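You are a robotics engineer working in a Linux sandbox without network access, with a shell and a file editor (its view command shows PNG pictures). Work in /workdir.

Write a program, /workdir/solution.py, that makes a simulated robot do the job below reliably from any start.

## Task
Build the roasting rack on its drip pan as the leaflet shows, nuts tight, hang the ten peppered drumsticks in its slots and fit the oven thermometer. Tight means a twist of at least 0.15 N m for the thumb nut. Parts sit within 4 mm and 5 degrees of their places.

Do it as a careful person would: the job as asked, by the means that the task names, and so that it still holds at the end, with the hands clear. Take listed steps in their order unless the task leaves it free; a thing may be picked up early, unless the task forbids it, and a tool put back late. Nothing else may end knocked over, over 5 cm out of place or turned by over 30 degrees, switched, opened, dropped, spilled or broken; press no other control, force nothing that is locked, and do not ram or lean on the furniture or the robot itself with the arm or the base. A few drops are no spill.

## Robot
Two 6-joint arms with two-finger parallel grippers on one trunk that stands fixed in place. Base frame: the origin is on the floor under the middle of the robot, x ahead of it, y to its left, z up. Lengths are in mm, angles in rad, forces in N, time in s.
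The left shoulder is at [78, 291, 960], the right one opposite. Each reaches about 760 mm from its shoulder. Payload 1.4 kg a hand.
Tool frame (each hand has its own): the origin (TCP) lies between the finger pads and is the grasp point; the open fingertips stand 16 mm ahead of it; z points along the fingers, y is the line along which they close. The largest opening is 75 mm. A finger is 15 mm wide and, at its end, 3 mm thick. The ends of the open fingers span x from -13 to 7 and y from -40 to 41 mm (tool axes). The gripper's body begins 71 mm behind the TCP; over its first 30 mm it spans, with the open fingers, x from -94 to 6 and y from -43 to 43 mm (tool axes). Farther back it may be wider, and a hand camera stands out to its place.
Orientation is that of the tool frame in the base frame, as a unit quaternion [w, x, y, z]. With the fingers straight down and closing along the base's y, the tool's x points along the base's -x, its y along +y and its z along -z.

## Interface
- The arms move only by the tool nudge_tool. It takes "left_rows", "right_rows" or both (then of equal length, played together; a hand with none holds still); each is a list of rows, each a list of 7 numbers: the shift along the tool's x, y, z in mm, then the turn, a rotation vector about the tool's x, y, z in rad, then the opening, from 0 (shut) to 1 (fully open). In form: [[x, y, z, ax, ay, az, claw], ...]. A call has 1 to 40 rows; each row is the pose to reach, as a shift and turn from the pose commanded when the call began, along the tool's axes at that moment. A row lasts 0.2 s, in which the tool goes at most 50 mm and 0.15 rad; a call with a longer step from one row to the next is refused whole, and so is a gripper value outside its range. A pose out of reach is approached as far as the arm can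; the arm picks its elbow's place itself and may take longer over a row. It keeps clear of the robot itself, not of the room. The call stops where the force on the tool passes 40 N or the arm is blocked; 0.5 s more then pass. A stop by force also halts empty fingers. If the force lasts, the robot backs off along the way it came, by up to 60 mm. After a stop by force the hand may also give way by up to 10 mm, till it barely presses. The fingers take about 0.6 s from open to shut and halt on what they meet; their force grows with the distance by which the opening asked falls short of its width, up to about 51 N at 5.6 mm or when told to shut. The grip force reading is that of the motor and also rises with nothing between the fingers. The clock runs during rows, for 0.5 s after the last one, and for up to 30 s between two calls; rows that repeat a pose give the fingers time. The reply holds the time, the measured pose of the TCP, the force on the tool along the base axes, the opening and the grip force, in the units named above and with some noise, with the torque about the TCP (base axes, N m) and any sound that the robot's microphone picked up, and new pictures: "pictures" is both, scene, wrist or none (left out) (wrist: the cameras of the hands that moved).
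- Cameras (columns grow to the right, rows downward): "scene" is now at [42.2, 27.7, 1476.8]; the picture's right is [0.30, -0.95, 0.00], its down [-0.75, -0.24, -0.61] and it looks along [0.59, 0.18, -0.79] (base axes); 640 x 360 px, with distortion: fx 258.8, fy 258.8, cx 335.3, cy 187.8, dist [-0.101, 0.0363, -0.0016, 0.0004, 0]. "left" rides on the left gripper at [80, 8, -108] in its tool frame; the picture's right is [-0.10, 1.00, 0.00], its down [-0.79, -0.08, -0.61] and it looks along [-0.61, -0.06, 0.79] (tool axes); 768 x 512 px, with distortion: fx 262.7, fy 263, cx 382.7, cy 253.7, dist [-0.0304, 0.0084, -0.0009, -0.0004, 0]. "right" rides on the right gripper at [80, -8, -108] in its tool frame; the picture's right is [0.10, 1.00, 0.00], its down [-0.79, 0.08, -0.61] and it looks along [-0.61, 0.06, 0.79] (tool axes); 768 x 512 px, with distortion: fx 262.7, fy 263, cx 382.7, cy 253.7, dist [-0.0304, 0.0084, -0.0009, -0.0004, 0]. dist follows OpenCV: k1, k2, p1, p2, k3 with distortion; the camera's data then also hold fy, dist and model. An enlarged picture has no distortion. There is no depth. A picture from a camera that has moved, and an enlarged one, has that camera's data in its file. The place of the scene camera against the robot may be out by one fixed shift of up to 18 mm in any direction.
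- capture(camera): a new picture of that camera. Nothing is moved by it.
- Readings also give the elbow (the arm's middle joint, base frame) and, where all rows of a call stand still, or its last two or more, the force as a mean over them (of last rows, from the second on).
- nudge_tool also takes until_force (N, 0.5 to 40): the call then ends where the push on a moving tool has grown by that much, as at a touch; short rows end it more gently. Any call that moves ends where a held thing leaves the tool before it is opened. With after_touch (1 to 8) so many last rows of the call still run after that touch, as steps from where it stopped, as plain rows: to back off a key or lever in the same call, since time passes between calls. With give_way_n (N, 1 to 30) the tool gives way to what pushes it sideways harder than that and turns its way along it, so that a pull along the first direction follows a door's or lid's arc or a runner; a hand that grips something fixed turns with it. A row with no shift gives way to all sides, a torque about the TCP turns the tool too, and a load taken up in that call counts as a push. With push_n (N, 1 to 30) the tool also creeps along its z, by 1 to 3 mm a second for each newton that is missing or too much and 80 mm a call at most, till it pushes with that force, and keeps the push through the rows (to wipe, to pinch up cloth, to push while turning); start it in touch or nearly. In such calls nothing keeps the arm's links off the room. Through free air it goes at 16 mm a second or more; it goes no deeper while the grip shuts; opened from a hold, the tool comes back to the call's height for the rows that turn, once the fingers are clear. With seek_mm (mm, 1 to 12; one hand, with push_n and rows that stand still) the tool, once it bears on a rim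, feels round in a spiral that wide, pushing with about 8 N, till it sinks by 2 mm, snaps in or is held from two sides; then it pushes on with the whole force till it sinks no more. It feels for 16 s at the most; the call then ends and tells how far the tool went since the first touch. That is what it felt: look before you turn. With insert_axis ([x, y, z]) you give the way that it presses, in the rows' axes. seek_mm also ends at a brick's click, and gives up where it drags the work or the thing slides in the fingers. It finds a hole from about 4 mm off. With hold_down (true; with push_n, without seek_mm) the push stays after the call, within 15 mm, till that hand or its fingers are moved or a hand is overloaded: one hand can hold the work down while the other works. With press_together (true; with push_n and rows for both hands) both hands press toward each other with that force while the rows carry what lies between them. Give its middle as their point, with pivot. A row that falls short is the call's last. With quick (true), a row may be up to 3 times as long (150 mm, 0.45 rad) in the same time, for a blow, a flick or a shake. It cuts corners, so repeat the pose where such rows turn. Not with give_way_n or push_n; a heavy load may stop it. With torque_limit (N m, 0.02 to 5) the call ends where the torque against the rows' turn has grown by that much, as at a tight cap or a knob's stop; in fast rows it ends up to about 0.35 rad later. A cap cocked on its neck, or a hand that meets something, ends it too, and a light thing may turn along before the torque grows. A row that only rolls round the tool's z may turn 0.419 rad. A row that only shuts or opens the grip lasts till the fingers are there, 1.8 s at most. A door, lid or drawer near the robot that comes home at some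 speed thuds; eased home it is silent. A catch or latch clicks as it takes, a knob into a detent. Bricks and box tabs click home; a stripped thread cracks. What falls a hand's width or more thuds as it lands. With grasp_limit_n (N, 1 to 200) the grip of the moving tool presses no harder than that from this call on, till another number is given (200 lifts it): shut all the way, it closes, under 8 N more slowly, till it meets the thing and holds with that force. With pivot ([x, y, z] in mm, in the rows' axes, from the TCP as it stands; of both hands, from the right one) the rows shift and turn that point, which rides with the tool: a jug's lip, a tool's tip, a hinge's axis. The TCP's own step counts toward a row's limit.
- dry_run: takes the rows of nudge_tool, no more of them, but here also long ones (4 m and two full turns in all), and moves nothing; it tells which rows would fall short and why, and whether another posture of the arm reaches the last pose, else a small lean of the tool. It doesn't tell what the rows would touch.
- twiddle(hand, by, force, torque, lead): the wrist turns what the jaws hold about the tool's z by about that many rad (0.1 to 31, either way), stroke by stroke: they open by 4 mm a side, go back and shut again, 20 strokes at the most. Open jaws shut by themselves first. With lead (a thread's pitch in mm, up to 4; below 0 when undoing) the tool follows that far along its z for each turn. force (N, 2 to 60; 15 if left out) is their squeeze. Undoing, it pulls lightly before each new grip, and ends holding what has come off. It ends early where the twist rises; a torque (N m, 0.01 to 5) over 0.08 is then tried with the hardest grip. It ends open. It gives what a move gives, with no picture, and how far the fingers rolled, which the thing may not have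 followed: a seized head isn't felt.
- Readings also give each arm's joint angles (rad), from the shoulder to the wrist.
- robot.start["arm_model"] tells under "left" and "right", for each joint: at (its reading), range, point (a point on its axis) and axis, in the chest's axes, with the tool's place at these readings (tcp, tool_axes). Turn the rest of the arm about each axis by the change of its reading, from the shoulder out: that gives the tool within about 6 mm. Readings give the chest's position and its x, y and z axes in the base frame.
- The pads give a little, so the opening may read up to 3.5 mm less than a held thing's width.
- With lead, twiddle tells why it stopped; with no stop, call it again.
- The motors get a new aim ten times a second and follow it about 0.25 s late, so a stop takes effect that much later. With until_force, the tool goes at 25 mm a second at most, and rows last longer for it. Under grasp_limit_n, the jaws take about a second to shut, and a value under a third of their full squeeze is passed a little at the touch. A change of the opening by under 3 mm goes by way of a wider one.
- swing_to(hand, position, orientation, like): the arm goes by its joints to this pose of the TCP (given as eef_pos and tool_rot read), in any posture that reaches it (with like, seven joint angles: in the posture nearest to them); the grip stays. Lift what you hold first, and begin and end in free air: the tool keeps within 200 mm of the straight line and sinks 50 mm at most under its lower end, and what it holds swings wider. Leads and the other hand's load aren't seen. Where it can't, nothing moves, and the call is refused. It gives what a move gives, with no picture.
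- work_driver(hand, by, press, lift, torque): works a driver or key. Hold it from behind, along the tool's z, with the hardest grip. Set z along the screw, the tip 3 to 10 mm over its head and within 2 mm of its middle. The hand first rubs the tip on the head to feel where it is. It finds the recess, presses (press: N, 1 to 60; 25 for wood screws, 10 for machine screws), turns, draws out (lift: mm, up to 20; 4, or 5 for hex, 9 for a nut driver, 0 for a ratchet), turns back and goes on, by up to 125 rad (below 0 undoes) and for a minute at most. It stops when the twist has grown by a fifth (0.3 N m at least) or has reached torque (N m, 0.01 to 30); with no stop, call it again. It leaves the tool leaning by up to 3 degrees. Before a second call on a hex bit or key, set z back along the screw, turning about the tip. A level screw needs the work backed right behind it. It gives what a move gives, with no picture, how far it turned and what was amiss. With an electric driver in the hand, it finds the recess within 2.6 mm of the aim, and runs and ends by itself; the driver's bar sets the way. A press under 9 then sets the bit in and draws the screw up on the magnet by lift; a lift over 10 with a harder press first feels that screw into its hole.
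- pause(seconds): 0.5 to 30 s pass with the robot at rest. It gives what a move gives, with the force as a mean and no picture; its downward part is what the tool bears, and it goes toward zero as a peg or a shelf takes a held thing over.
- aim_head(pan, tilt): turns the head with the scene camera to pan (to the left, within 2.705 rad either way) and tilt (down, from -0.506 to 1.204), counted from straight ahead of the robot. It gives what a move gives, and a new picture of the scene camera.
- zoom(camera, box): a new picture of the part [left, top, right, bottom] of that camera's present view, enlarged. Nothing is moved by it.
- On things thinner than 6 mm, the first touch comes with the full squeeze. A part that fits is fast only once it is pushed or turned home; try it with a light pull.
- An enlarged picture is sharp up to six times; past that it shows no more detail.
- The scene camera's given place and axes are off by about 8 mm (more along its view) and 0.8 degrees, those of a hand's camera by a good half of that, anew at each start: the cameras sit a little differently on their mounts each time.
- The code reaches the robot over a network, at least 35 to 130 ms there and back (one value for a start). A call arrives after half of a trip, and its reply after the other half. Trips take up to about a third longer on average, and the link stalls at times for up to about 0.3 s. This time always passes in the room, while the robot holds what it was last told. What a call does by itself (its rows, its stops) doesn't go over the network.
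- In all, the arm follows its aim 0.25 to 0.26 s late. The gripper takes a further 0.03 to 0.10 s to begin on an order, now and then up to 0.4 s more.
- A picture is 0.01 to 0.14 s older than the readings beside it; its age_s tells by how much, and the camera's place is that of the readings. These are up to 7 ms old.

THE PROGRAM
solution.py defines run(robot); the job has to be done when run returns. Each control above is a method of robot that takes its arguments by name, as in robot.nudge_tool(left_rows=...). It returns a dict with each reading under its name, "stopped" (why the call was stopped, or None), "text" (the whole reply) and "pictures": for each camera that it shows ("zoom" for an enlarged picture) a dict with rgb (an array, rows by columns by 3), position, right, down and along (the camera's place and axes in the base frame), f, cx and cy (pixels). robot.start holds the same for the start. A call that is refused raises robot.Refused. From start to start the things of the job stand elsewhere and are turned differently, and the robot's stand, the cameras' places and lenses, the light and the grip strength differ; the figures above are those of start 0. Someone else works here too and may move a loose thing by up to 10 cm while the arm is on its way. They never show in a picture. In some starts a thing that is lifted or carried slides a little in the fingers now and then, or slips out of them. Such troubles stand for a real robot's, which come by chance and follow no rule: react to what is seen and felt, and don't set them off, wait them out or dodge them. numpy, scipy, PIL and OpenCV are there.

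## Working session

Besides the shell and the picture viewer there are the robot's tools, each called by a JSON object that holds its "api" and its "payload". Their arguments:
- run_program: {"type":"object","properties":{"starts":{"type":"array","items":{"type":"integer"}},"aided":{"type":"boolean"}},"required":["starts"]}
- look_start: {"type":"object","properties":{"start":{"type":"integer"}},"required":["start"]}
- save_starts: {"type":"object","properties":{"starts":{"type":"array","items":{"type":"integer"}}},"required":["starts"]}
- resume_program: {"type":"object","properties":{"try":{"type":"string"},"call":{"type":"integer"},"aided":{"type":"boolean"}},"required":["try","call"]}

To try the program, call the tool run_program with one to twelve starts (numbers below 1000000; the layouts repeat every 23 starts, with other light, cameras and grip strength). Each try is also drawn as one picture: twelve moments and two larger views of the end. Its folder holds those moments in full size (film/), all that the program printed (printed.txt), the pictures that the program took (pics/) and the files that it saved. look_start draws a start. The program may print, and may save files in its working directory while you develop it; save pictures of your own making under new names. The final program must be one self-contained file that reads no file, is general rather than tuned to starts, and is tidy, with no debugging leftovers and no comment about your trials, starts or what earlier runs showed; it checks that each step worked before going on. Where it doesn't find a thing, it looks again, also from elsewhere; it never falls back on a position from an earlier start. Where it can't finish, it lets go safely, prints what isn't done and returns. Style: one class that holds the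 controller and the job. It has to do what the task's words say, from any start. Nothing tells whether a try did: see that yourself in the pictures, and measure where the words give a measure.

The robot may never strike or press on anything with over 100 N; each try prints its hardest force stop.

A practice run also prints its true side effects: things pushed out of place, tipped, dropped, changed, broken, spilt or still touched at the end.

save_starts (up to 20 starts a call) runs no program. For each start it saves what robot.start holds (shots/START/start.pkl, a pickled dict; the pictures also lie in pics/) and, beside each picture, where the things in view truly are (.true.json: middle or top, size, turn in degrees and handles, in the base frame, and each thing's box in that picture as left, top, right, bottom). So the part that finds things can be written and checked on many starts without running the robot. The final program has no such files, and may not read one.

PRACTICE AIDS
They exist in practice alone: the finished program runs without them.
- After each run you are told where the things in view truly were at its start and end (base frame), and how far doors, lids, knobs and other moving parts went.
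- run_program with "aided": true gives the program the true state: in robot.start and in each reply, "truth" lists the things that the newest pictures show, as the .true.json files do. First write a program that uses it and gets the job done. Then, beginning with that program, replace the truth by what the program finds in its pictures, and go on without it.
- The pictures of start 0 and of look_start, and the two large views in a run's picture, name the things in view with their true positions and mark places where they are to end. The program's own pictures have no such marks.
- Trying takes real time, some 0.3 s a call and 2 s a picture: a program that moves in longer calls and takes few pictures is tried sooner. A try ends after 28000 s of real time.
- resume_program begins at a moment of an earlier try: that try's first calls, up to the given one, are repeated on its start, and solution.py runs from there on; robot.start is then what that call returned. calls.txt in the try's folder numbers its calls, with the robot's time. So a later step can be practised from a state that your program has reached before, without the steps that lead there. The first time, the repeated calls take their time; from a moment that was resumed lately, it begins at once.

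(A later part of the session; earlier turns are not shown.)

```bash
cd /workdir; for n in 21 49 52 54 57 59 60 61 65; do echo "=== $n"; awk '/CHECKPOINT plate/{f=1} f{print} /PHASE.*nuts|CHECKPOINT nuts/{exit}' runs/018_start$n/log.txt | grep -E "STEP|RECOVER|PHASE|strokes|test [^i]|fitted|CHECKPOINT|PAN" | sed -e 's/<run_path>.Trouble: //; s/the commanded pose is now the measured one//' | cut -c1-125; done
```

```text
=== 21
[231 432s] CHECKPOINT plate 231
[231 432s] STEP nut [143.  45. 907.]
[257 496s] RECOVER a nut is no longer where it was ['insist', 'fit', 'fit', 'push_in', 'bring', 'pick_up', 'pick_up', 'close_
[260 508s] STEP nut [143.  45. 907.]
[291 565s] RECOVER a nut is no longer where it was ['insist', 'fit', 'fit', 'push_in', 'bring', 'pick_up', 'pick_up', 'close_
[294 577s] STEP nut [143.  45. 907.]
[352 694s]   fitted nut scene 0.47 [143.5  46.  912.4] off [ 0.5  1.  -0.9] [ 0. -0. -0.] TRUE []
[352 694s]   strokes left lean 50 from 5 span 63
[446 976s]   test 0.29 T40 l2 a1 w23
[451 985s]   fitted nut scene 0.48 [143.4  44.9 906.7] off [ 0.4 -0.1 -0.3] [ 0. -0. -0.] TRUE []
[451 985s] STEP nut [143. -45. 907.]
[464 1000s] RECOVER a nut is no longer where it was ['insist', 'fit', 'fit', 'push_in', 'bring', 'pick_up', 'pick_up', 'close
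[467 1007s] STEP nut [143. -45. 907.]
[481 1032s] RECOVER a nut is no longer where it was ['insist', 'fit', 'fit', 'push_in', 'bring', 'pick_up', 'pick_up', 'close
[484 1040s] STEP nut [143. -45. 907.]
[542 1124s]   fitted nut scene 0.48 [142.7 -45.8 913.6] off [-0.3 -0.8  0.3] [-0. -0. -0.] TRUE []
[542 1124s]   strokes right lean 50 from 57 span 59
[641 1414s]   test 0.41 T55 l2 a3 w22
[646 1423s]   fitted nut scene 0.47 [142.6 -44.7 907.4] off [-0.4  0.3  0.4] [ 0. -0. -0.] TRUE []
[646 1423s] STEP nut [-143.   45.  907.]
[674 1482s] PHASE TIME UP nuts
=== 49
[198 355s] CHECKPOINT plate 198
[198 355s] STEP nut [143.  45. 907.]
[259 472s]   fitted nut scene 0.49 [143.5  45.8 913.1] off [ 0.5  0.8 -0.2] [ 0. -0. -0.] TRUE []
[259 472s]   strokes left lean 40 from 21 span 90
[327 691s]   test 0.39 T54 l2 a1 w22
[332 699s]   fitted nut scene 0.50 [143.3  44.8 907.4] off [ 0.3 -0.2  0.4] [ 0. -0. -0.] TRUE []
[332 699s] STEP nut [143. -45. 907.]
[427 853s]   fitted nut scene 0.51 [142.9 -44.7 912.8] off [-0.1  0.3 -0.5] [-0. -0.  0.] TRUE []
[427 853s]   strokes right lean 50 from 76 span 84
[501 1091s]   test 0.36 T47 l2 a2 w22
[506 1100s]   fitted nut scene 0.50 [142.6 -44.1 907.6] off [-0.4  0.9  0.6] [ 0. -0.  0.] TRUE []
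[506 1100s] STEP nut [-143.   45.  907.]
[506 1100s] RECOVER no nut is within reach ['insist', 'fit', 'fit', 'push_in', 'bring', 'next_move', 'clearing_move']
[508 1111s] STEP nut [-143.   45.  907.]
[587 1255s] RECOVER no nut is in sight ['insist', 'fit', 'fit', 'push_in', 'bring', 'next_move']
[590 1260s] STEP nut [-143.   45.  907.]
[622 1319s] RECOVER no nut is within reach ['insist', 'fit', 'fit', 'push_in', 'bring', 'next_move', 'clearing_move']
[625 1326s] STEP nut [-143.   45.  907.]
[642 1336s] RECOVER no nut is within reach ['insist', 'fit', 'fit', 'push_in', 'bring', 'next_move', 'clearing_move']
[645 1343s] STEP nut [-143.   45.  907.]
[678 1404s] RECOVER a nut is no longer where it was ['insist', 'fit', 'fit', 'push_in', 'bring', 'pick_up', 'pick_up', 'close
[679 1417s] PHASE TIME UP nuts
=== 52
[235 418s] CHECKPOINT plate 235
[235 418s] STEP nut [143.  45. 907.]
[282 491s]   fitted nut scene 0.47 [143.   45.8 913.5] off [0.  0.8 0.2] [ 0. -0. -0.] TRUE []
[282 491s]   strokes left lean 40 from 37 span 126
[335 696s]   test 0.35 T47 l2 a3 w23
[340 704s]   fitted nut scene 0.47 [142.8  44.5 907. ] off [-0.2 -0.5  0. ] [ 0. -0. -0.] TRUE []
[340 704s] STEP nut [143. -45. 907.]
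[370 753s]   fitted nut scene 0.46 [142.4 -45.5 912.5] off [-0.6 -0.5 -0.8] [-0. -0. -0.] TRUE []
[370 753s]   strokes right lean 40 from 81 span 102
[433 982s]   test 0.39 T43 l2 a2 w21
[438 990s]   fitted nut scene 0.46 [143.  -45.4 907.2] off [-0.  -0.4  0.2] [ 0. -0. -0.] TRUE []
[438 990s] STEP nut [-143.   45.  907.]
[467 1038s]   fitted nut scene 0.53 [-144.    44.7  913.6] off [-1.  -0.3  0.3] [-0.  0. -0.] TRUE []
[467 1038s]   strokes right lean 10 from 156 span 186
[526 1197s] RECOVER the right arm was stopped: stopped in row 3 (right hand): the held thing left the tool;  ['insist', 'fit'
[532 1207s] STEP nut [-143.   45.  907.]
[532 1207s]   strokes right lean 10 from 156 span 186
[604 1407s]   test 0.49 T25 l1 a3 w22 | T54 l3 a3 w22
[610 1417s]   fitted nut scene 0.55 [-143.    44.3  907.1] off [-0.  -0.7  0.1] [-0.  0. -0.] TRUE []
[610 1417s] STEP nut [-143.  -45.  907.]
[638 1464s]   fitted nut scene 0.54 [-143.9  -45.6  913.2] off [-0.9 -0.6 -0.1] [ 0.  0. -0.] TRUE []
[638 1464s]   strokes left lean 10 from 32 span 186
[639 1470s] PHASE TIME UP nuts
=== 54
[237 448s] CHECKPOINT plate 237
[237 448s] STEP nut [143.  45. 907.]
[293 554s]   fitted nut scene 0.47 [142.3  45.6 912.9] off [-0.7  0.6 -0.4] [-0. -0. -0.] TRUE []
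[293 554s]   strokes left lean 50 from 4 span 69
[383 826s]   test 0.41 T55 l2 a1 w21
[388 834s]   fitted nut scene 0.49 [143.6  44.8 907.7] off [ 0.6 -0.2  0.7] [ 0. -0. -0.] TRUE []
[388 834s] STEP nut [143. -45. 907.]
[440 933s]   fitted nut scene 0.48 [143.4 -43.3 913.8] off [0.4 1.7 0.5] [-0. -0.  0.] TRUE []
[440 933s]   strokes right lean 59 from 61 span 45
[572 1298s]   test 0.31 T37 l2 a1 w23
[577 1307s]   fitted nut scene 0.48 [143.5 -43.3 906.3] off [ 0.5  1.7 -0.7] [-0. -0. -0.] TRUE []
[577 1307s] STEP nut [-143.   45.  907.]
[612 1369s]   fitted nut scene 0.55 [-141.7   41.6  909.7] off [ 1.3 -3.4 -3.6] [ 0. -0.  0.] TRUE []
[612 1369s]   strokes left lean 0 from 52 span 186
[671 1498s] RECOVER the left arm was stopped: stopped in row 9 (left hand): the held thing left the tool;  ['insist', 'fit', 
[672 1499s] PHASE TIME UP nuts
=== 57
[177 313s] CHECKPOINT plate 177
[177 313s] STEP nut [143.  45. 907.]
[233 403s] PAN [2.2 0.3] 0.06 total [2.2 0.3] 0.06
[381 662s] RECOVER a nut does not go into its place ['insist', 'fit', 'fit', 'push_in', 'mate']
[389 680s] STEP nut [143.  45. 907.]
[577 1000s] RECOVER a nut does not go into its place ['insist', 'fit', 'fit', 'push_in', 'mate']
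[585 1017s] STEP nut [143.  45. 907.]
[655 1152s]   fitted nut scene 0.45 [143.2  44.5 913.3] off [ 0.2 -0.5  0. ] [-0.  0. -0.] TRUE []
[655 1152s]   strokes left lean 50 from -1 span 48
[723 1365s] PHASE TIME UP nuts
=== 59
[220 420s] CHECKPOINT plate 220
[220 420s] STEP nut [143.  45. 907.]
[249 492s] RECOVER a nut is no longer where it was ['insist', 'fit', 'fit', 'push_in', 'bring', 'pick_up', 'pick_up', 'close_
[252 504s] STEP nut [143.  45. 907.]
[266 533s] RECOVER a nut is no longer where it was ['insist', 'fit', 'fit', 'push_in', 'bring', 'pick_up', 'pick_up', 'close_
[269 546s] STEP nut [143.  45. 907.]
[339 680s]   fitted nut scene 0.50 [142.3  46.  912.7] off [-0.7  1.  -0.6] [-0. -0. -0.] TRUE []
[339 680s]   strokes left lean 50 from 6 span 57
[447 995s]   test -0.03 T15 l0 a1 w23 | T10 l0 a2 w22 | T12 l1 a1 w22
[466 1049s]   test 0.33 T46 l2 a1 w22
[471 1058s]   fitted nut scene 0.49 [142.6  45.6 906.9] off [-0.4  0.6 -0.1] [ 0. -0. -0.] TRUE []
[471 1058s] STEP nut [143. -45. 907.]
[503 1106s]   fitted nut scene 0.47 [144.1 -44.  913.3] off [ 1.1  1.  -0. ] [-0. -0. -0.] TRUE []
[503 1106s]   strokes right lean 50 from 50 span 48
[614 1471s] PHASE TIME UP nuts
=== 60
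[210 395s] CHECKPOINT plate 210
[210 395s] STEP nut [143.  45. 907.]
[254 467s]   fitted nut scene 0.50 [143.2  45.2 913.4] off [0.2 0.2 0.1] [ 0. -0.  0.] TRUE []
[254 467s]   strokes left lean 50 from 4 span 81
[332 713s]   test 0.25 T31 l1 a2 w23
[337 722s]   fitted nut scene 0.49 [142.9  45.4 906.9] off [-0.1  0.4 -0.1] [ 0. -0.  0.] TRUE []
[337 722s] STEP nut [143. -45. 907.]
[393 822s] PAN [ 0.2 -1.9] -0.59 total [ 0.2 -1.9] -0.59
[394 822s]   fitted nut scene 0.14 [145.2 -43.3 925.1] off [ 2.2  1.7 11.8] [ 0. -0. -0.] TRUE []
[397 828s]   fitted nut right 0.09 [141.2 -45.1 910.9] off [-1.8 -0.1 -2.4] [ 0. -0. -0.] TRUE []
[397 828s] RECOVER a nut is not in its place ['insist', 'fit', 'fit', 'push_in', 'confirm']
[400 835s] STEP nut [143. -45. 907.]
[573 1123s]   fitted nut scene 0.51 [142.6 -44.5 913. ] off [-0.4  0.5 -0.3] [-0. -0. -0.] TRUE []
[573 1123s]   strokes right lean 40 from 63 span 78
[653 1392s]   test 0.49 T23 l1 a3 w23 | T57 l2 a1 w22
[658 1401s]   fitted nut scene 0.49 [143.1 -45.3 907.3] off [ 0.1 -0.3  0.3] [-0. -0. -0.] TRUE []
[658 1401s] STEP nut [-143.   45.  907.]
[682 1439s] PAN [ 0.2 -1.2] -0.53 total [ 0.3 -3.1] -1.12
[687 1445s] PHASE TIME UP nuts
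=== 61
[171 305s] CHECKPOINT plate 171
[171 305s] STEP nut [143.  45. 907.]
[227 408s] PAN [2.5 0.2] 0.04 total [2.5 0.2] 0.04
[238 422s]   fitted nut scene 0.48 [142.1  45.4 913.2] off [-0.9  0.4 -0.1] [ 0. -0. -0.] TRUE []
[238 422s]   strokes left lean 59 from -17 span 45
[373 843s]   test 0.28 T16 l1 a3 w23 | T38 l1 a2 w21
[377 852s] PAN [-2.6  0.4] -0.02 total [-0.1  0.5] 0.02
[378 852s]   fitted nut scene 0.47 [142.9  46.  907.7] off [-0.1  1.   0.7] [ 0. -0.  0.] TRUE []
[378 852s] STEP nut [143. -45. 907.]
[430 923s]   fitted nut scene 0.45 [143.5 -44.6 913.4] off [0.5 0.4 0.1] [-0. -0. -0.] TRUE []
[430 923s]   strokes right lean 50 from 60 span 65
[520 1215s]   test 0.25 T41 l2 a2 w22
[525 1223s]   fitted nut scene 0.48 [143.1 -43.9 908.2] off [0.1 1.1 1.2] [-0. -0.  0.] TRUE []
[525 1223s] STEP nut [-143.   45.  907.]
[603 1357s] PHASE TIME UP nuts
=== 65
[310 570s] CHECKPOINT plate 310
[310 570s] STEP nut [143.  45. 907.]
[370 694s]   fitted nut scene 0.47 [142.8  45.6 913.4] off [-0.2  0.6  0.1] [-0. -0. -0.] TRUE []
[370 694s]   strokes left lean 50 from -4 span 42
[513 1101s]   test 0.38 T51 l2 a2 w21
[518 1110s]   fitted nut scene 0.50 [143.   45.  907.4] off [0.  0.  0.4] [-0. -0.  0.] TRUE []
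[518 1110s] STEP nut [143. -45. 907.]
[537 1151s] PAN [ 1.7 -1.4] 0.40 total [ 1.7 -1.4] 0.40
[548 1165s]   fitted nut scene 0.46 [143.3 -43.9 913.5] off [0.3 1.1 0.2] [-0. -0.  0.] TRUE []
[548 1165s]   strokes right lean 50 from 54 span 60
[648 1462s]   test 0.26 T35 l1 a2 w21
[652 1470s] PAN [-0.3  0.4] -0.68 total [ 1.3 -1.1] -0.27
[653 1470s]   fitted nut scene 0.46 [143.5 -45.6 907.1] off [ 0.5 -0.6  0.1] [ 0. -0. -0.] TRUE []
[653 1470s] STEP nut [-143.   45.  907.]
[670 1501s] PHASE TIME UP nuts
```

```bash
cd /workdir; grep -h " run 41" runs/018_start20/log.txt runs/018_start22/log.txt runs/018_start48/log.txt | head -5; sed -n 290,300p runs/018_start20/calls.txt | cut -c1-260; sed -n 515,524p runs/018_start20/calls.txt | cut -c1-260
```

```text
[342 730s]   run 41 T16 l0 a3 w23 | T7 l0 a2 w22 | T10 l-0 a4 w23 | T14 l1 a2 w23 | T11 l0 a3 w23 | T14 l0 a2 w22 | T10 l0 a1 w23 | T13 l0 a2 w24 | T14 l0 a1 w23 | T7 l0 a3 w22 | T0 l0 a2 w22 | T10 l0 a3 w23 | T12 l-0 a2 w23 | T12 l0 a4 w22 | T5 l0 a2 w22 | T7 l0 a1 w22 | T9 l0 a2 w23 | T4 l-0 a1 w22 | T11 l-0 a4 w22 | T9 l0 a4 w22 | T12 l0 a3 w23 | T21 l1 a1 w22 | T24 l1 a2 w22 | T23 l0 a3 w22 | T20 l1 a2 w22 BACK T-7 l0 a1 w42 | T-7 l-0 a1 w42
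[454 1018s]   run 41 T10 l0 a1 w23 | T9 l0 a1 w23 | T18 l0 a0 w24 | T19 l0 a0 w23 | T13 l0 a1 w22 | T11 l0 a1 w22 | T18 l0 a1 w23 | T13 l0 a1 w23 | T19 l0 a0 w24 | T13 l0 a1 w23 | T17 l0 a2 w22 | T14 l0 a0 w22 | T12 l0 a1 w23 | T1 l0 a1 w23 | T18 l0 a1 w23 | T12 l0 a1 w23 | T6 l1 a1 w22 | T11 l0 a1 w22 | T18 l1 a1 w22 | T16 l1 a1 w23 | T15 l1 a1 w23 | T13 l1 a1 w23 | T12 l1 a2 w22 | T16 l0 a2 w22 | T8 l0 a1 w22 | T16 l1 a1 w23 | T16 l1 a6 w22 | T28 l1 a1 w22 | T21 l1 a3 w22 | T20 l1 a2 w22 BACK T-11 l-0 a1 w42 | T-13 l-0 a1 w42
[572 1239s]   run 41 T12 l0 a2 w22 | T12 l-0 a2 w22 | T8 l0 a2 w22 | T7 l0 a2 w22 | T9 l0 a1 w22 | T2 l0 a1 w22 | T12 l0 a1 w22 | T12 l0 a1 w22 | T10 l0 a1 w22 | T10 l0 a1 w22 | T9 l0 a1 w22 | T26 l1 a1 w22 | T5 l-0 a2 w22 | T7 l0 a1 w22 BACK T-9 l-0 a0 w42 | T-8 l-0 a1 w42
[342 671s]   run 41 T11 l0 a3 w23 | T10 l-0 a2 w23 | T7 l-0 a3 w23 | T12 l0 a4 w22 | T9 l0 a2 w22 | T16 l0 a3 w22 | T18 l0 a1 w22 | T12 l0 a2 w22 | T8 l0 a3 w22 | T11 l0 a1 w22 | T12 l-0 a3 w22 | T12 l0 a2 w22 | T9 l0 a3 w22 | T3 l1 a2 w22 | T13 l0 a2 w22 | T15 l1 a4 w23 BACK T-4 l-0 a1 w42 | T-4 l0 a1 w42
[358 705s]   run 41  BACK 
290 543.4 s nudge_tool
291 545.2 s nudge_tool
292 547.4 s nudge_tool
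293 551.5 s nudge_tool
294 554.6 s nudge_tool
295 558.9 s nudge_tool
296 561.9 s nudge_tool
297 565.9 s nudge_tool
298 569.0 s nudge_tool
299 573.0 s nudge_tool
300 575.9 s nudge_tool
515 1112.1 s nudge_tool
516 1114.3 s nudge_tool
517 1118.0 s nudge_tool
518 1119.2 s nudge_tool
519 1121.7 s nudge_tool
520 1122.9 s nudge_tool
521 1126.7 s nudge_tool
522 1127.9 s nudge_tool
523 1130.5 s nudge_tool
524 1131.7 s nudge_tool
```

```bash
cd /workdir; cat src/d_arm.py
```

```text
class Trouble(Exception):
    """A step that did not work."""


class RackBuilder:
    def __init__(self, robot):
        self.robot, self.troubles = robot, (Trouble, robot.Refused)
        self.random = np.random.default_rng(1)
        self.site = self.mat = self.leaflet = self.head_error = np.eye(4)
        self.gains = {camera: np.ones(3) for camera in HANDS + ("scene",)}
        self.obstacles = {}
        self.parts, self.holders, self.vain_spots = [], [], []
        self.arms = {hand: Record(errors=ERROR_PRIOR[0].copy(), covariance=np.diag(ERROR_PRIOR[1] ** 2),
                                  opening=FULL_OPENING, direction=np.zeros(6), trim=np.zeros((2, 6)), seen_at=None,
                                  in_step=True, aim=np.eye(4), spurned=[], part=None, hold=None, grip_width=None,
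                                  source=None, lifted=None) for hand in HANDS}
        self.note(robot.start)
        for hand, arm in self.arms.items():
            arm.command = arm.read
            arm.mount = inverse(arm.read) @ camera_pose(robot.start["pictures"][hand])

    # The arms' readings, and where the arms truly are

    def call(self, control, **arguments):
        return self.note(getattr(self.robot, control)(**arguments))

    def note(self, reply):
        for hand, arm in self.arms.items():
            if hand + "_eef_pos" in reply:
                axes = Rotation.from_quat(np.roll(reply[hand + "_tool_rot"], -1)).as_matrix()
                arm.read = frame(reply[hand + "_eef_pos"], axes)
                arm.width = reply[hand + "_gripper_width"]
                arm.force, arm.torque = np.array(reply[hand + "_ft_force"]), np.array(reply[hand + "_wrist_torque"])
        return reply

    def load(self, hand):
        part = self.arms[hand].part
        return 0.0 if part is None else part.kind.weight

    def held(self, hand, tools=None):
        """The held part's pose, now or at these tool poses."""
        arm = self.arms[hand]
        tools = self.tool(hand) if tools is None else tools
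        return hanging(knuckle_of(tools @ arm.hold), tools[..., :3, 1]) if arm.part.kind is DRUMSTICK else tools @ arm.hold

    def motor_joints(self, hand):
        return joints_for(shifted(self.arms[hand].read, -SHOULDER[hand]))

    def lead(self, hand):
        """How far each joint's command is ahead of the joint."""
        return joints_for(shifted(self.arms[hand].command, -SHOULDER[hand])) - self.motor_joints(hand)

    def joint_errors(self, hand, joints, lead, errors=None):
        errors = self.arms[hand].errors if errors is None else errors
        offset, sag, slack, lag, passing = errors[:30].reshape(5, 6)
        torques = gravity_torques(joints, self.load(hand))
        return offset + passing + sag * torques + slack * np.tanh(torques / 0.1) + lag * np.tanh(lead / 0.003)

    def joints(self, hand, errors=None):
        joints = self.motor_joints(hand)
        return joints + self.joint_errors(hand, joints, self.lead(hand), errors)

    def shoulder(self, hand, errors=None):
        errors = self.arms[hand].errors if errors is None else errors
        return inverse(self.site) @ frame(SHOULDER[hand] + errors[SHOULDER_SHIFT])

    def tool(self, hand, errors=None):
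        return self.shoulder(hand, errors) @ link_frames(self.joints(hand, errors))[-1]

    def camera(self, hand, errors=None):
        errors = self.arms[hand].errors if errors is None else errors
        return self.tool(hand, errors) @ nudged(self.arms[hand].mount, errors[MOUNT])

    def solve(self, hand, poses):
        return joints_for(inverse(self.shoulder(hand)) @ poses)

    def margin(self, hand, joints):
        return np.minimum(joint_margin(joints), joint_margin(joints - self.arms[hand].errors[:6]))

    def reachable(self, hand, way):
        """A way from where the tool is, as far as the arm can follow it."""
        margins = self.margin(hand, self.solve(hand, way))
        return way[np.cumprod(margins >= min(0.02, margins[0])).astype(bool)]

    # Planning

    def boxes(self, skip=()):
        """The things around, without the fixtures of these names and without these parts."""
        boxes = [each for name, group in self.obstacles.items() if name not in skip for each in group]
        for part in self.parts:
            if part.pose is not None and not any(part is other for other in skip):
                boxes += part_boxes(part.kind, part.pose)
        return boxes

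    def clearance(self, hand, joints, boxes, opening, graded=False):
        """For each set of joint angles: the least gap between the boxes and the arm with its load.

        Graded, the load is left out, and a gap counts for less the farther it is from the fingertips."""
        frames, part = self.shoulder(hand) @ np.array(link_frames(joints)), self.arms[hand].part
        groups = [(frames[link], balls) for link, balls in ARM_BALLS + ((6, gripper_balls(hand, opening)),)]
        if part is not None and not graded:
            groups.append((self.held(hand, frames[6]), part_balls(part.kind, np.eye(4))))
        centres = np.concatenate([placed(poses, balls[:, :3]) for poses, balls in groups], -2)
        gaps = distances(centres, boxes) - np.concatenate([balls[:, 3] for _, balls in groups])
        if graded:
            gaps /= 1 + np.minimum(np.linalg.norm(centres - placed(frames[6], [(0, 0, 12)]), axis=-1), 200) / 70
        return gaps.min(-1)

    def strain(self, hand, ways, boxes, opening, least=2.0):
        """How tight each way, a stack of tool poses, is for the arm; infinite where it cannot be taken.

        A way that begins near a pose at which the arm has just met with trouble counts as tighter."""
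        joints = self.solve(hand, ways)
        margin = self.margin(hand, joints).min(-1)
        room = np.where(margin > 0.07, 8.0, -1)
        for k in range(ways.shape[1]):
            left = np.flatnonzero(room > least)
            for some in np.array_split(left, len(left) // 500 + 1) if len(left) else ():
                room[some] = np.minimum(room[some], self.clearance(hand, joints[some, k], boxes, opening, graded=True))
        awkward = 0.25 * np.abs(joints[:, 0, 4:]).sum(1) + 2 * np.exp(-np.maximum(margin, 0) / 0.12)
        for pose in self.arms[hand].spurned:
            awkward += 4 * np.exp(-((((ways[:, 0] - pose) / [0.4, 0.4, 0.4, 150]) ** 2).sum((1, 2))))
        return np.where(room > least, 6 / np.maximum(room, 0.5) + awkward, np.inf)

    def route(self, hand, goal, gap=16):
        """Corner points, as joint angles, of a way to the goal that keeps this gap, or a narrow one if it must."""
        lever = np.array([450, 450, 400, 250, 170, 110])
        ends = np.array([self.joints(hand), goal])
        around = self.boxes(), max(self.arms[hand].opening, self.arms[hand].width)
        tightness = self.clearance(hand, ends, *around) - 1.5

        def free(joints):
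            away = np.linalg.norm((joints[:, None] - ends) * lever, axis=2)
            return self.clearance(hand, joints, *around) > np.minimum(gap, (tightness + gap / 270 * away).min(1))

        def passable(a, b):
            return free(np.linspace(a, b, int(np.linalg.norm((b - a) * lever) / 18) + 3)).all()

        if passable(*ends):
            return ends
        scatter = self.random.normal(size=(400, 6)) * self.random.choice([40, 80, 160], (400, 1)) / lever
        nodes = ends[0] + (ends[1] - ends[0]) * np.clip(self.random.uniform(-0.4, 1.4, (400, 1)), 0, 1) + scatter
        tools = link_frames(np.linspace(*ends, 5))[-1]
        lifts = np.array([(back, up) for back in (0, 50) for up in (25, 50, 90, 130, 170, 220)])
        lifted = shifted(tools[:, None], lifts[:, 1:] * UP - lifts[:, :1] * tools[:, None, :3, 2])
        nodes = np.vstack([joints_for(lifted.reshape(-1, 4, 4)), nodes])
        nodes = nodes[self.margin(hand, nodes) > 0.07]
        nodes = np.vstack([ends, nodes[free(nodes)]])
        lengths = np.linalg.norm((nodes[:, None] - nodes) * lever, axis=2) + 40
        checked = set()
        for _ in range(400):
            previous = dijkstra(lengths, indices=1, return_predecessors=True)[1]
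            way = [0]
            while way[-1] > 1 or len(way) == 1:
                way.append(previous[way[-1]])
            if way[-1] != 1:
                break
            for a, b in zip(way, way[1:]):
                if (a, b) not in checked and not passable(nodes[a], nodes[b]):
                    lengths[a, b] = lengths[b, a] = np.inf
                    break
                checked.add((a, b))
            else:
                return nodes[way]
        if gap > 6:
            return self.route(hand, goal, 6)
        raise Trouble("no free way for the %s arm" % hand)

    # Moving

    def send(self, hand, commands, **options):
        """Plays commanded tool poses, given in the base frame."""
        arm = self.arms[hand]
        limit = np.array([48, 0.145]) * (3 if options.get("quick") else 1)
        poses = [arm.command]
        for pose in commands:
            step = np.linalg.norm(difference(pose, poses[-1]).reshape(2, 3), axis=1)
            poses.extend(between(poses[-1], pose, int((step / limit).max()) + 1))
        poses = np.array(poses[1:])
        while len(poses):
            relative = inverse(arm.command) @ poses[:40]
            turns = turn_of(relative[:, :3, :3])
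            count = np.argmax(np.r_[np.linalg.norm(turns, axis=1) > 2.8, True])
            rows = np.c_[relative[:, :3, 3], turns, np.full(len(turns), arm.opening / FULL_OPENING)][:count]
            reply = self.call("nudge_tool", **{hand + "_rows": rows.tolist()}, **options)
            arm.command, poses = poses[count - 1], poses[count:]
            if reply["stopped"] or "short" in reply["text"]:
                arm.command, arm.in_step = arm.read, False
                raise Trouble("the %s arm was stopped: %s" % (hand, reply["stopped"] or "it cannot get there"))

    def follow(self, hand, path, learn=0.3, opening=None, onward=False, **options):
        """Goes along true joint angles, leading each joint by its friction and its errors, and learns a share of its miss.

        An opening is set first. Onward, a joint is only turned round where the path itself turns it."""
        arm, load = self.arms[hand], self.load(hand)
        if np.isnan(path).any():
            raise Trouble("a way leaves the %s arm's reach" % hand)
        if not arm.in_step:
            self.get_in_step(hand)
        start = last = path[0] if onward else self.joints(hand)
        directions = []
        for joints in path:
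            moving = np.abs(joints - last) > 4e-4
            arm.direction, last = np.where(moving, np.sign(joints - last), arm.direction), np.where(moving, joints, last)
            directions.append(arm.direction)
        directions = np.array(directions)
        motors = path - self.joint_errors(hand, path - arm.errors[:6], directions)
        motors += directions * friction_play(gravity_torques(motors, load)) + load_lead(motors, load)
        motors += np.where(directions > 0, arm.trim[1], arm.trim[0])
        commands = list(shifted(link_frames(motors)[-1], SHOULDER[hand]))
        if opening not in (None, arm.opening):
            arm.opening, commands = opening, [arm.command] + commands
        self.send(hand, commands, **options)
        if learn and arm.in_step:
            miss = np.clip(path[-1] - self.joints(hand), -0.02, 0.02) * (np.abs(path - start).max(0) > 4e-4)
            arm.trim[(arm.direction > 0).astype(int), np.arange(6)] += learn * miss
            arm.trim = np.clip(arm.trim, -0.03, 0.03)

    def get_in_step(self, hand):
        """After a stop the commanded pose is unknown; this sets it anew."""
        arm = self.arms[hand]
        joints, sign = self.motor_joints(hand), MIRROR[hand]
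        like = [sign * joints[0], joints[1], 0, joints[2], joints[3], sign * joints[4] + np.pi / 2, sign * joints[5]]
        pose = arm.read
        try:
            self.call("swing_to", hand=hand, position=pose[:3, 3].tolist(), like=[float(v) for v in like],
                      orientation=np.roll(Rotation.from_matrix(pose[:3, :3]).as_quat(), 1).tolist())
            arm.command, arm.in_step = pose, True
        except self.robot.Refused:
            arm.in_step = False

    def travel(self, hand, goal, pace=1.0):
        """Takes the tool to a pose, or the arm to joint angles, through free air."""
        goal = goal if goal.ndim == 1 else self.solve(hand, goal)
        if self.margin(hand, goal) < 0.01:
            raise Trouble("a pose is out of the %s arm's reach" % hand)
        self.arms[hand].aim = self.shoulder(hand) @ link_frames(goal)[-1]
        corners, path = self.route(hand, goal), []
        for a, b in zip(corners, corners[1:]):
            tools = link_frames(np.linspace(a, b, 9))[-1]
            steps = np.array([np.linalg.norm(difference(*pair).reshape(2, 3), axis=1) for pair in zip(tools, tools[1:])])
            path.extend(a + (b - a) * eased(int(8 * (steps / [44, 0.13]).max() / pace) + 1)[:, None])
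        self.follow(hand, np.array(path + path[-1:]))

    def glide(self, hand, goal):
        """Goes along a straight line if that is free, which keeps the jaws level."""
        joints = self.solve(hand, between(self.tool(hand), goal, 16))
        if self.margin(hand, joints).min() > 0.03 and self.clearance(hand, joints, self.boxes(), self.arms[hand].width).min() > 2:
            self.slide(hand, goal, step=24)
        else:
            self.travel(hand, goal, pace=0.6)

    def slide(self, hand, goal, step=12.0, learn=0.3):
        """Takes the tool along a straight line."""
        start = self.tool(hand)
        length, angle = np.linalg.norm(difference(goal, start).reshape(2, 3), axis=1)
        path = self.solve(hand, between(start, goal, int(max(length, angle * 300) / step) + 1))
        if self.margin(hand, path)[-1] < 0:
            raise Trouble("a line leaves the %s arm's reach" % hand)
        self.follow(hand, np.vstack([path[0] + 0.7 * (self.joints(hand) - path[0]), path]), learn)

    def settle(self, hand, goal, tolerance, tips=((0, 0, 10),), tries=3, height=1.0):
        """Creeps down to a pose, each joint from one side only, until these points of the tool are where the goal has them."""
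        end, above = self.solve(hand, shifted(goal, np.array([[0], [5]]) * UP))
        sides = np.where(np.abs(above - end) < 1e-5, -self.arms[hand].direction, np.sign(above - end))
        path = end + sides * np.maximum(np.abs(above - end), 0.007) * np.r_[1, np.linspace(1, 0, 9)][:, None]
        for _ in range(tries):
            self.follow(hand, path, learn=0.7)
            if np.linalg.norm((placed(goal, tips) - placed(self.tool(hand), tips)) * [1, 1, height], axis=1).max() < tolerance:
                break

    def plumb(self, hand, tool, start, end, step=2.5):
        """Goes straight down or up from one height over a tool pose to another."""
        heights = np.linspace(start, end, int(abs(end - start) / step) + 2)
        self.follow(hand, self.solve(hand, shifted(tool, heights[:, None] * UP)), learn=0, onward=True)

    def set_jaws(self, hand, opening, force=None):
        """Opens the jaws to a width, or shuts them with a force; returns the width that they reach."""
        arm = self.arms[hand]
        arm.opening = float(np.clip(opening, 0, FULL_OPENING))
        self.send(hand, [arm.command], **({} if force is None else {"grasp_limit_n": force}))
        return arm.width

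    def park(self, but=None):
        """Takes the arms out of the way, but for one."""
        for hand in HANDS:
            resting = np.array([-MIRROR[hand] * 1.1, -0.1, 1.55, 1.1, 0, 0])
            if hand != but and np.abs(self.joints(hand) - resting).max() > 0.15:
                self.travel(hand, resting)
```

```bash
cd /workdir; cat src/e_look.py
```

```text
    # Looking

    def landmarks(self, eye):
        """The edges of the kit that show from this place."""
        mat = rectangle_edges((0, 0, MAT_TOP), MAT_HALF, 14, 18)
        mat = edges_at(self.mat, mat[np.abs(mat[:, 1]) > 100])
        mat[faces(eye, mat), 2] = TABLE_TOP + 2
        rim = rectangle_edges((0, 0, PAN_RIM), PAN_HALF, 10, 12)
        sockets = [rectangle_edges((*corner, SOCKET_TOP), (10.5, 10.5), 5) for corner in CORNERS]
        fixed = np.vstack([mat[~over_pan(mat)], rim[~faces(eye, rim)]] + sockets)
        edges = [fixed[in_sight(eye, fixed[:, :3], self.boxes(skip=UNSEEN))]]
        for part in self.parts:
            if part.pose is not None and part.kind.landmark:
                outline = part_edges(part.kind, part.pose, eye, 4)[::part.kind.landmark]
                edges.append(outline[in_sight(eye, outline[:, :3], self.boxes(skip=UNSEEN + (part,)))])
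        return np.vstack(edges)

    def covered(self, camera, view):
        """The view, with what the robot and its load hide of it masked out."""
        for hand, arm in self.arms.items():
            frames = self.shoulder(hand) @ np.array(link_frames(self.joints(hand)))
            groups = ARM_BALLS + ((1, balls_along((0, 0, 0), (0, 0, 264), 45, 7)), (6, gripper_balls(hand, arm.width)))
            if camera == hand:
                groups = ((6, gripper_balls(hand, arm.width)[:-7]),)
                if arm.part is not None:
                    groups += ((6, part_balls(arm.part.kind, inverse(frames[6]) @ self.held(hand))),)
            for link, balls in groups if camera in (hand, "scene") else ():
                cover(view.mask, view, placed(frames[link], balls[:, :3]), balls[:, 3] + 4)
        return view

    def picture(self, hand):
        picture = self.call("capture", camera=hand)["pictures"][hand]
        self.arms[hand].read = camera_pose(picture) @ inverse(self.arms[hand].mount)
        return self.covered(hand, make_view(picture, self.camera(hand), self.gains[hand]))

    def balance(self, camera, views):
        """Takes the colour cast out of a camera's pictures, by the colour of the mat."""
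        border = rectangle_edges((0, 0, MAT_TOP), np.subtract(MAT_HALF, 10), 6, 10)[:, :3]
        border = border[np.abs(border[:, 1]) > 110]
        colours = np.vstack([sample(view.soft, project(view, border))[in_view(view, project(view, border))] for view in views]) + 1
        self.gains[camera] = self.gains[camera] * np.clip(MAT_COLOUR / np.median(colours / colours[:, 1:2], 0), 0.8, 1.25)

    def zoomed(self, camera, view, middle, half):
        size = np.array(view.image.shape[1::-1], float)
        middle = np.clip(middle, half, size - half)
        window = [int(v) for v in np.r_[middle - half, middle + half]]
        picture = self.call("zoom", camera=camera, box=window)["pictures"]["zoom"]
        return self.covered(camera, make_view(picture, view.pose, self.gains[camera]))

    def enlarged(self, camera, view, points, most=5.0):
        """An enlarged picture of these points, from a camera that has not moved since the view."""
        size = np.array(view.image.shape[1::-1], float)
        pixels = project(view, np.asarray(points, float))
        half = size / 2 * np.clip((np.ptp(pixels, axis=0) / size).max(), 1 / most, 0.9)
        return self.zoomed(camera, view, (pixels.min(0) + pixels.max(0)) / 2, half)

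    def panorama(self, points):
        """A sharp picture of these points from the head, joined from enlarged ones."""
        view, times = self.survey(points), 3.6
        size = np.array(view.image.shape[1::-1], float)
        pixels = project(view, np.asarray(points, float))
        low, high = np.maximum(pixels.min(0), 0), np.minimum(pixels.max(0), size)
        counts = np.ceil((high - low) * times / size * 1.05)
        focal, centre = view.focal * times, (view.centre - low) * times
        image = cv2.warpAffine(view.image, np.c_[times * np.eye(2), -low * times], tuple(int(v) for v in (high - low) * times))
        for tile in np.array(grid(*map(np.arange, counts))).T:
            part = self.zoomed("scene", view, low + (high - low) * (tile + 0.5) / counts, size / 2 / times)
            ratio = focal / part.focal
            cv2.warpAffine(part.image, np.c_[ratio * np.eye(2), centre - ratio * part.centre], image.shape[1::-1], image,
                           cv2.INTER_LINEAR, cv2.BORDER_TRANSPARENT)
        picture = {"rgb": image, "f": focal, "cx": centre[0] + 0.5, "cy": centre[1] + 0.5}
        return self.covered("scene", make_view(picture, view.pose, self.gains["scene"]))

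    def learn_errors(self, hand, slopes, fit):
        """Takes over a fit of some quantities that depend on the arm's errors by these slopes."""
        arm = self.arms[hand]
        expected = slopes @ arm.covariance @ slopes.T
        gain = arm.covariance @ slopes.T @ np.linalg.inv(expected)
        arm.errors = arm.errors + gain @ fit.values
        arm.covariance = arm.covariance - gain @ (expected - fit.covariance) @ gain.T

    def rough_matches(self, view, edges, spread):
        """A few changes of a camera's pose that put the edges about where the red of the mat ends."""
        best, edges = np.zeros((1, 6)), edges[::len(edges) // 200 + 1]
        for share, blur in ((1.2, 9), (0.45, 5), (0.2, 3), (0.1, 2)):
            changes = best[self.random.integers(len(best), size=4000)]
            changes = changes + share * self.random.multivariate_normal(np.zeros(6), spread, 4000)
            poses = frame(view.pose[:3, 3] + changes[:, :3], turn(changes[:, 3:]) @ view.pose[:3, :3])
            scores = edge_scores(view, edge_field(redness(view), blur), edges_at(view.pose @ inverse(poses), edges))
            best = changes[np.argsort(-scores)[:40]]
        return best[:12:3]

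    def look(self, hand):
        """A picture from a hand, matched to the kit; the match corrects the model of the arm."""
        arm = self.arms[hand]
        view = self.picture(hand)
        joints = self.motor_joints(hand)
        if arm.seen_at is not None:
            kept = np.ones(len(arm.errors))
            kept[PASSING] = np.exp(-0.05 - 2 * np.abs(joints - arm.seen_at).max())
            arm.errors = arm.errors * kept
            arm.covariance = arm.covariance * np.outer(kept, kept) + np.diag((1 - kept ** 2) * ERROR_PRIOR[1] ** 2)
        arm.seen_at = joints
        pose = view.pose = self.camera(hand)
        slopes = np.array([difference(self.camera(hand, arm.errors + 1e-4 * probe), pose) / 1e-4
                           for probe in np.eye(len(arm.errors))]).T
        spread = slopes @ arm.covariance @ slopes.T
        doubt = np.sqrt(np.trace(spread[3:, 3:]) + np.trace(spread[:3, :3]) / 250 ** 2)
        edges = thinned(view, self.landmarks(pose[:3, 3]))

        def attempt(covariance, start, reaches):
            return fit_edges([view], lambda change, _: edges_at(pose @ inverse(nudged(pose, change)), edges),
                             slopes @ covariance @ slopes.T, reaches, start)

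        fit = attempt(arm.covariance, None, (5, 3, 2))
        if doubt > 1.0 * DEG:
            fits = [attempt(arm.covariance, start, (7, 5, 3, 2, 2)) for start in self.rough_matches(view, edges, spread)]
            fit = max([fit] + fits, key=lambda each: each.hits)
        elif fit.share < 0.72:
            wider = arm.covariance.copy()
            wider[PASSING, PASSING] += np.diag(3 * ERROR_PRIOR[1, PASSING]) ** 2
            second = attempt(wider, None, (12, 8, 5, 3, 2))
            if second.hits > max(45, 1.15 * fit.hits) and second.share > 0.55:
                fit, arm.covariance = second, wider
        view.matched = fit.hits >= 35 and fit.share > 0.5
        doubtful = not view.matched or fit.share < 0.58 or np.linalg.norm(fit.values[:3]) > 8
        if doubtful and "unexplored" not in self.obstacles and self.survey(RACK).pushed:
            return self.look(hand)
        if view.matched:
            self.learn_errors(hand, slopes, fit)
            view.pose = self.camera(hand)
        return view

    def find_site(self):
        """Finds the mat with the pan on it, and the leaflet, with the head camera."""
        self.site, self.mat = frame((440, 30, 0)), np.eye(4)
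        for pan, tilt in ((0, 1.0), (0.25, 0.95), (-0.25, 0.95)):
            picture = self.call("aim_head", pan=pan, tilt=tilt)["pictures"]["scene"]
            view = self.covered("scene", make_view(picture, inverse(self.site) @ camera_pose(picture), self.gains["scene"]))
            mat = level_search(view, redness(view), self.landmarks(view.pose[:3, 3])[::2],
                               ((12, 3 * DEG, (14, 22, 5), 4), (4, DEG, (3, 3, 3), 2.5)))
            edges, level = self.landmarks(placed(inverse(mat), [view.pose[:3, 3]])[0]), mat @ frame((0, 0, MAT_TOP))
            fit = fit_edges([view], lambda change, _: edges_at(nudged(level, change) @ frame((0, 0, -MAT_TOP)), edges),
                            [20, 20, 12, 0.7 * DEG, 0.7 * DEG, 3 * DEG], (8, 5, 3, 2, 2))
            if fit.share > 0.5:
                mat = nudged(mat, fit.values * [1, 1, 0, 0, 0, 1])
                self.site, self.head_error = self.site @ mat, frame((0, 0, MAT_TOP)) @ inverse(nudged(level, fit.values)) @ mat
                view.pose = self.head_error @ inverse(mat) @ view.pose
                self.leaflet = find_leaflet(view)
                self.balance("scene", [view])
                return
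        raise Trouble("the mat with the pan is not in sight")

    def place_room(self):
        """Records the obstacles other than the parts."""
        chest = frame(np.mean([self.shoulder(hand)[:3, 3] for hand in HANDS], 0), self.site[:3, :3].T)
        self.obstacles.update(robot=robot_boxes(chest), pan=pan_boxes(),
                              sockets=[block((*corner - 10.5, TABLE_TOP), (*corner + 10.5, SOCKET_TOP)) for corner in CORNERS],
                              holders=[block((-12, -12, 0), (12, 12, 18), self.mat @ holder) for holder in self.holders],
                              leaflet=[block((-8, -216, -160), (305, 216, 8), self.mat @ self.leaflet)],
                              ground=[block((-240, -620, 600), (600, 620, TABLE_TOP - BRUSH), self.mat),
                                      block((*np.negative(MAT_HALF), 700), (*MAT_HALF, MAT_TOP - BRUSH), self.mat)])

    def face(self, points):
        """Turns the head to some points, and gives its view."""
        way = placed(self.site, [np.mean(points, 0)])[0] - HEAD
        picture = self.call("aim_head", pan=float(np.arctan2(way[1], way[0])),
                            tilt=float(min(1.2, np.arctan2(-way[2], np.hypot(*way[:2])))))["pictures"]["scene"]
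        return self.covered("scene", make_view(picture, self.head_error @ inverse(self.site) @ camera_pose(picture), self.gains["scene"]))

    def survey(self, points):
        """The head's view of some points, matched to the kit; the match also tells whether the pan has been pushed."""
        view = self.face(points)
        pose, views = view.pose, [view, self.enlarged("scene", view, points)]
        landmarks = self.landmarks(pose[:3, 3])
        shown = {id(each): thinned(each, landmarks) for each in views}

        def motion(change):
            return frame((*change[6:8], 0), spin(2, change[8]))

        def shape(change, each):
            edges = shown[id(each)]
            return edges_at(pose @ inverse(nudged(pose, change)), np.where(over_pan(edges)[:, None], edges_at(motion(change), edges), edges))

        head = [3, 3, 3, 0.3 * DEG, 0.3 * DEG, 0.3 * DEG]
        fit = fit_edges(views, shape, head + [2, 2, 0.7 * DEG], (5, 3, 2, 2))
        edges = shown[id(view)][over_pan(shown[id(view)])]
        if len(edges) > 20:
            rough = level_search(view, view.soft, edges, ((8, 3 * DEG, (13, 13, 4), 1.8), (2.5, DEG, (3, 3, 3), 1)))
            second = fit_edges(views, shape, head + [50, 50, 10 * DEG], (5, 3, 2, 2), np.r_[np.zeros(6), difference(rough, np.eye(4))[[0, 1, 5]]])
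            fit = second if second.hits > 1.03 * fit.hits + 6 else fit
        way = np.linalg.norm(fit.values[6:] * [1, 1, 150])
        view.pushed = fit.hits >= 40 and way > 1.8
        if fit.hits >= 40:
            view.pose = inverse(motion(fit.values)) @ nudged(pose, fit.values)
            self.head_error = view.pose @ inverse(pose) @ self.head_error
        if view.pushed:
            self.follow_pan(motion(fit.values))
            if way > 8:
                raise Trouble("the pan has been pushed")
        return view

    def follow_pan(self, motion):
        """Moves the site frame along with the pan; all that is not over the pan stays behind."""
        back = inverse(motion)
        self.site, self.mat, self.head_error = self.site @ motion, back @ self.mat, self.head_error @ motion
        for part in self.parts:
            if part.pose is not None and not over_pan(middle_of(part.kind, part.pose)):
                part.pose = back @ part.pose
        for arm in self.arms.values():
            arm.covariance[SHOULDER_SHIFT, SHOULDER_SHIFT] += np.diag([1.5, 1.5, 0]) ** 2
            if arm.part is not None and not over_pan(arm.source[:3, 3]):
                arm.source, arm.lifted = back @ arm.source, back @ arm.lifted
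        self.place_room()

    def calibrate(self, hand):
        """Shows the kit to a hand's camera from several postures, then finds the fingers in its pictures."""
        arm, inward = self.arms[hand], MIRROR[hand]
        way = -self.shoulder(hand)[:2, 3]
        self.set_jaws(hand, FULL_OPENING)
        for attempt in range(3):
            arm.errors, arm.covariance, views = ERROR_PRIOR[0].copy(), np.diag(ERROR_PRIOR[1] ** 2), []
            for aside, out, height, lean, roll, tilt in np.roll(VIEWPOINTS, attempt, 0):
                heading = np.arctan2(way[1], way[0]) - inward * aside * DEG
                origin = self.shoulder(hand)[:3, 3] * [1, 1, 0] + (out * np.cos(heading), out * np.sin(heading), height)
                pose = frame(origin, pointing(heading, lean * DEG) @ spin(0, inward * tilt * DEG) @ spin(2, -inward * roll * DEG))
                if self.strain(hand, pose[None, None], self.boxes(), FULL_OPENING, least=5)[0] < np.inf:
                    self.travel(hand, pose)
                    views.append(self.look(hand))
            if sum(view.matched for view in views) >= max(4, len(views) - 1) and self.find_fingers(hand, views):
                self.balance(hand, views)
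                return
        raise Trouble("the %s hand's camera could not be matched to the kit" % hand)

    def find_fingers(self, hand, views):
        arm = self.arms[hand]
        mount, edges = nudged(arm.mount, arm.errors[MOUNT]), finger_edges(arm.width)
        views = [Record(**{**vars(view), "pose": mount, "mask": None}) for view in views]
        shifts = np.array(grid(*[np.arange(-9, 9.1, 1.2)] * 3)).T
        start = shifts[np.argmax(sum(edge_scores(view, edge_field(view.soft, 1.5), edges_at(frame(-shifts), edges)) for view in views))]
        fit = fit_edges(views, lambda change, _: edges_at(mount @ inverse(nudged(mount, change)), edges),
                        arm.covariance[MOUNT, MOUNT], (3, 2, 2), np.r_[start, 0, 0, 0])
        if fit.share > 0.5:
            self.learn_errors(hand, np.eye(len(arm.errors))[MOUNT], fit)
        return fit.share > 0.5
```

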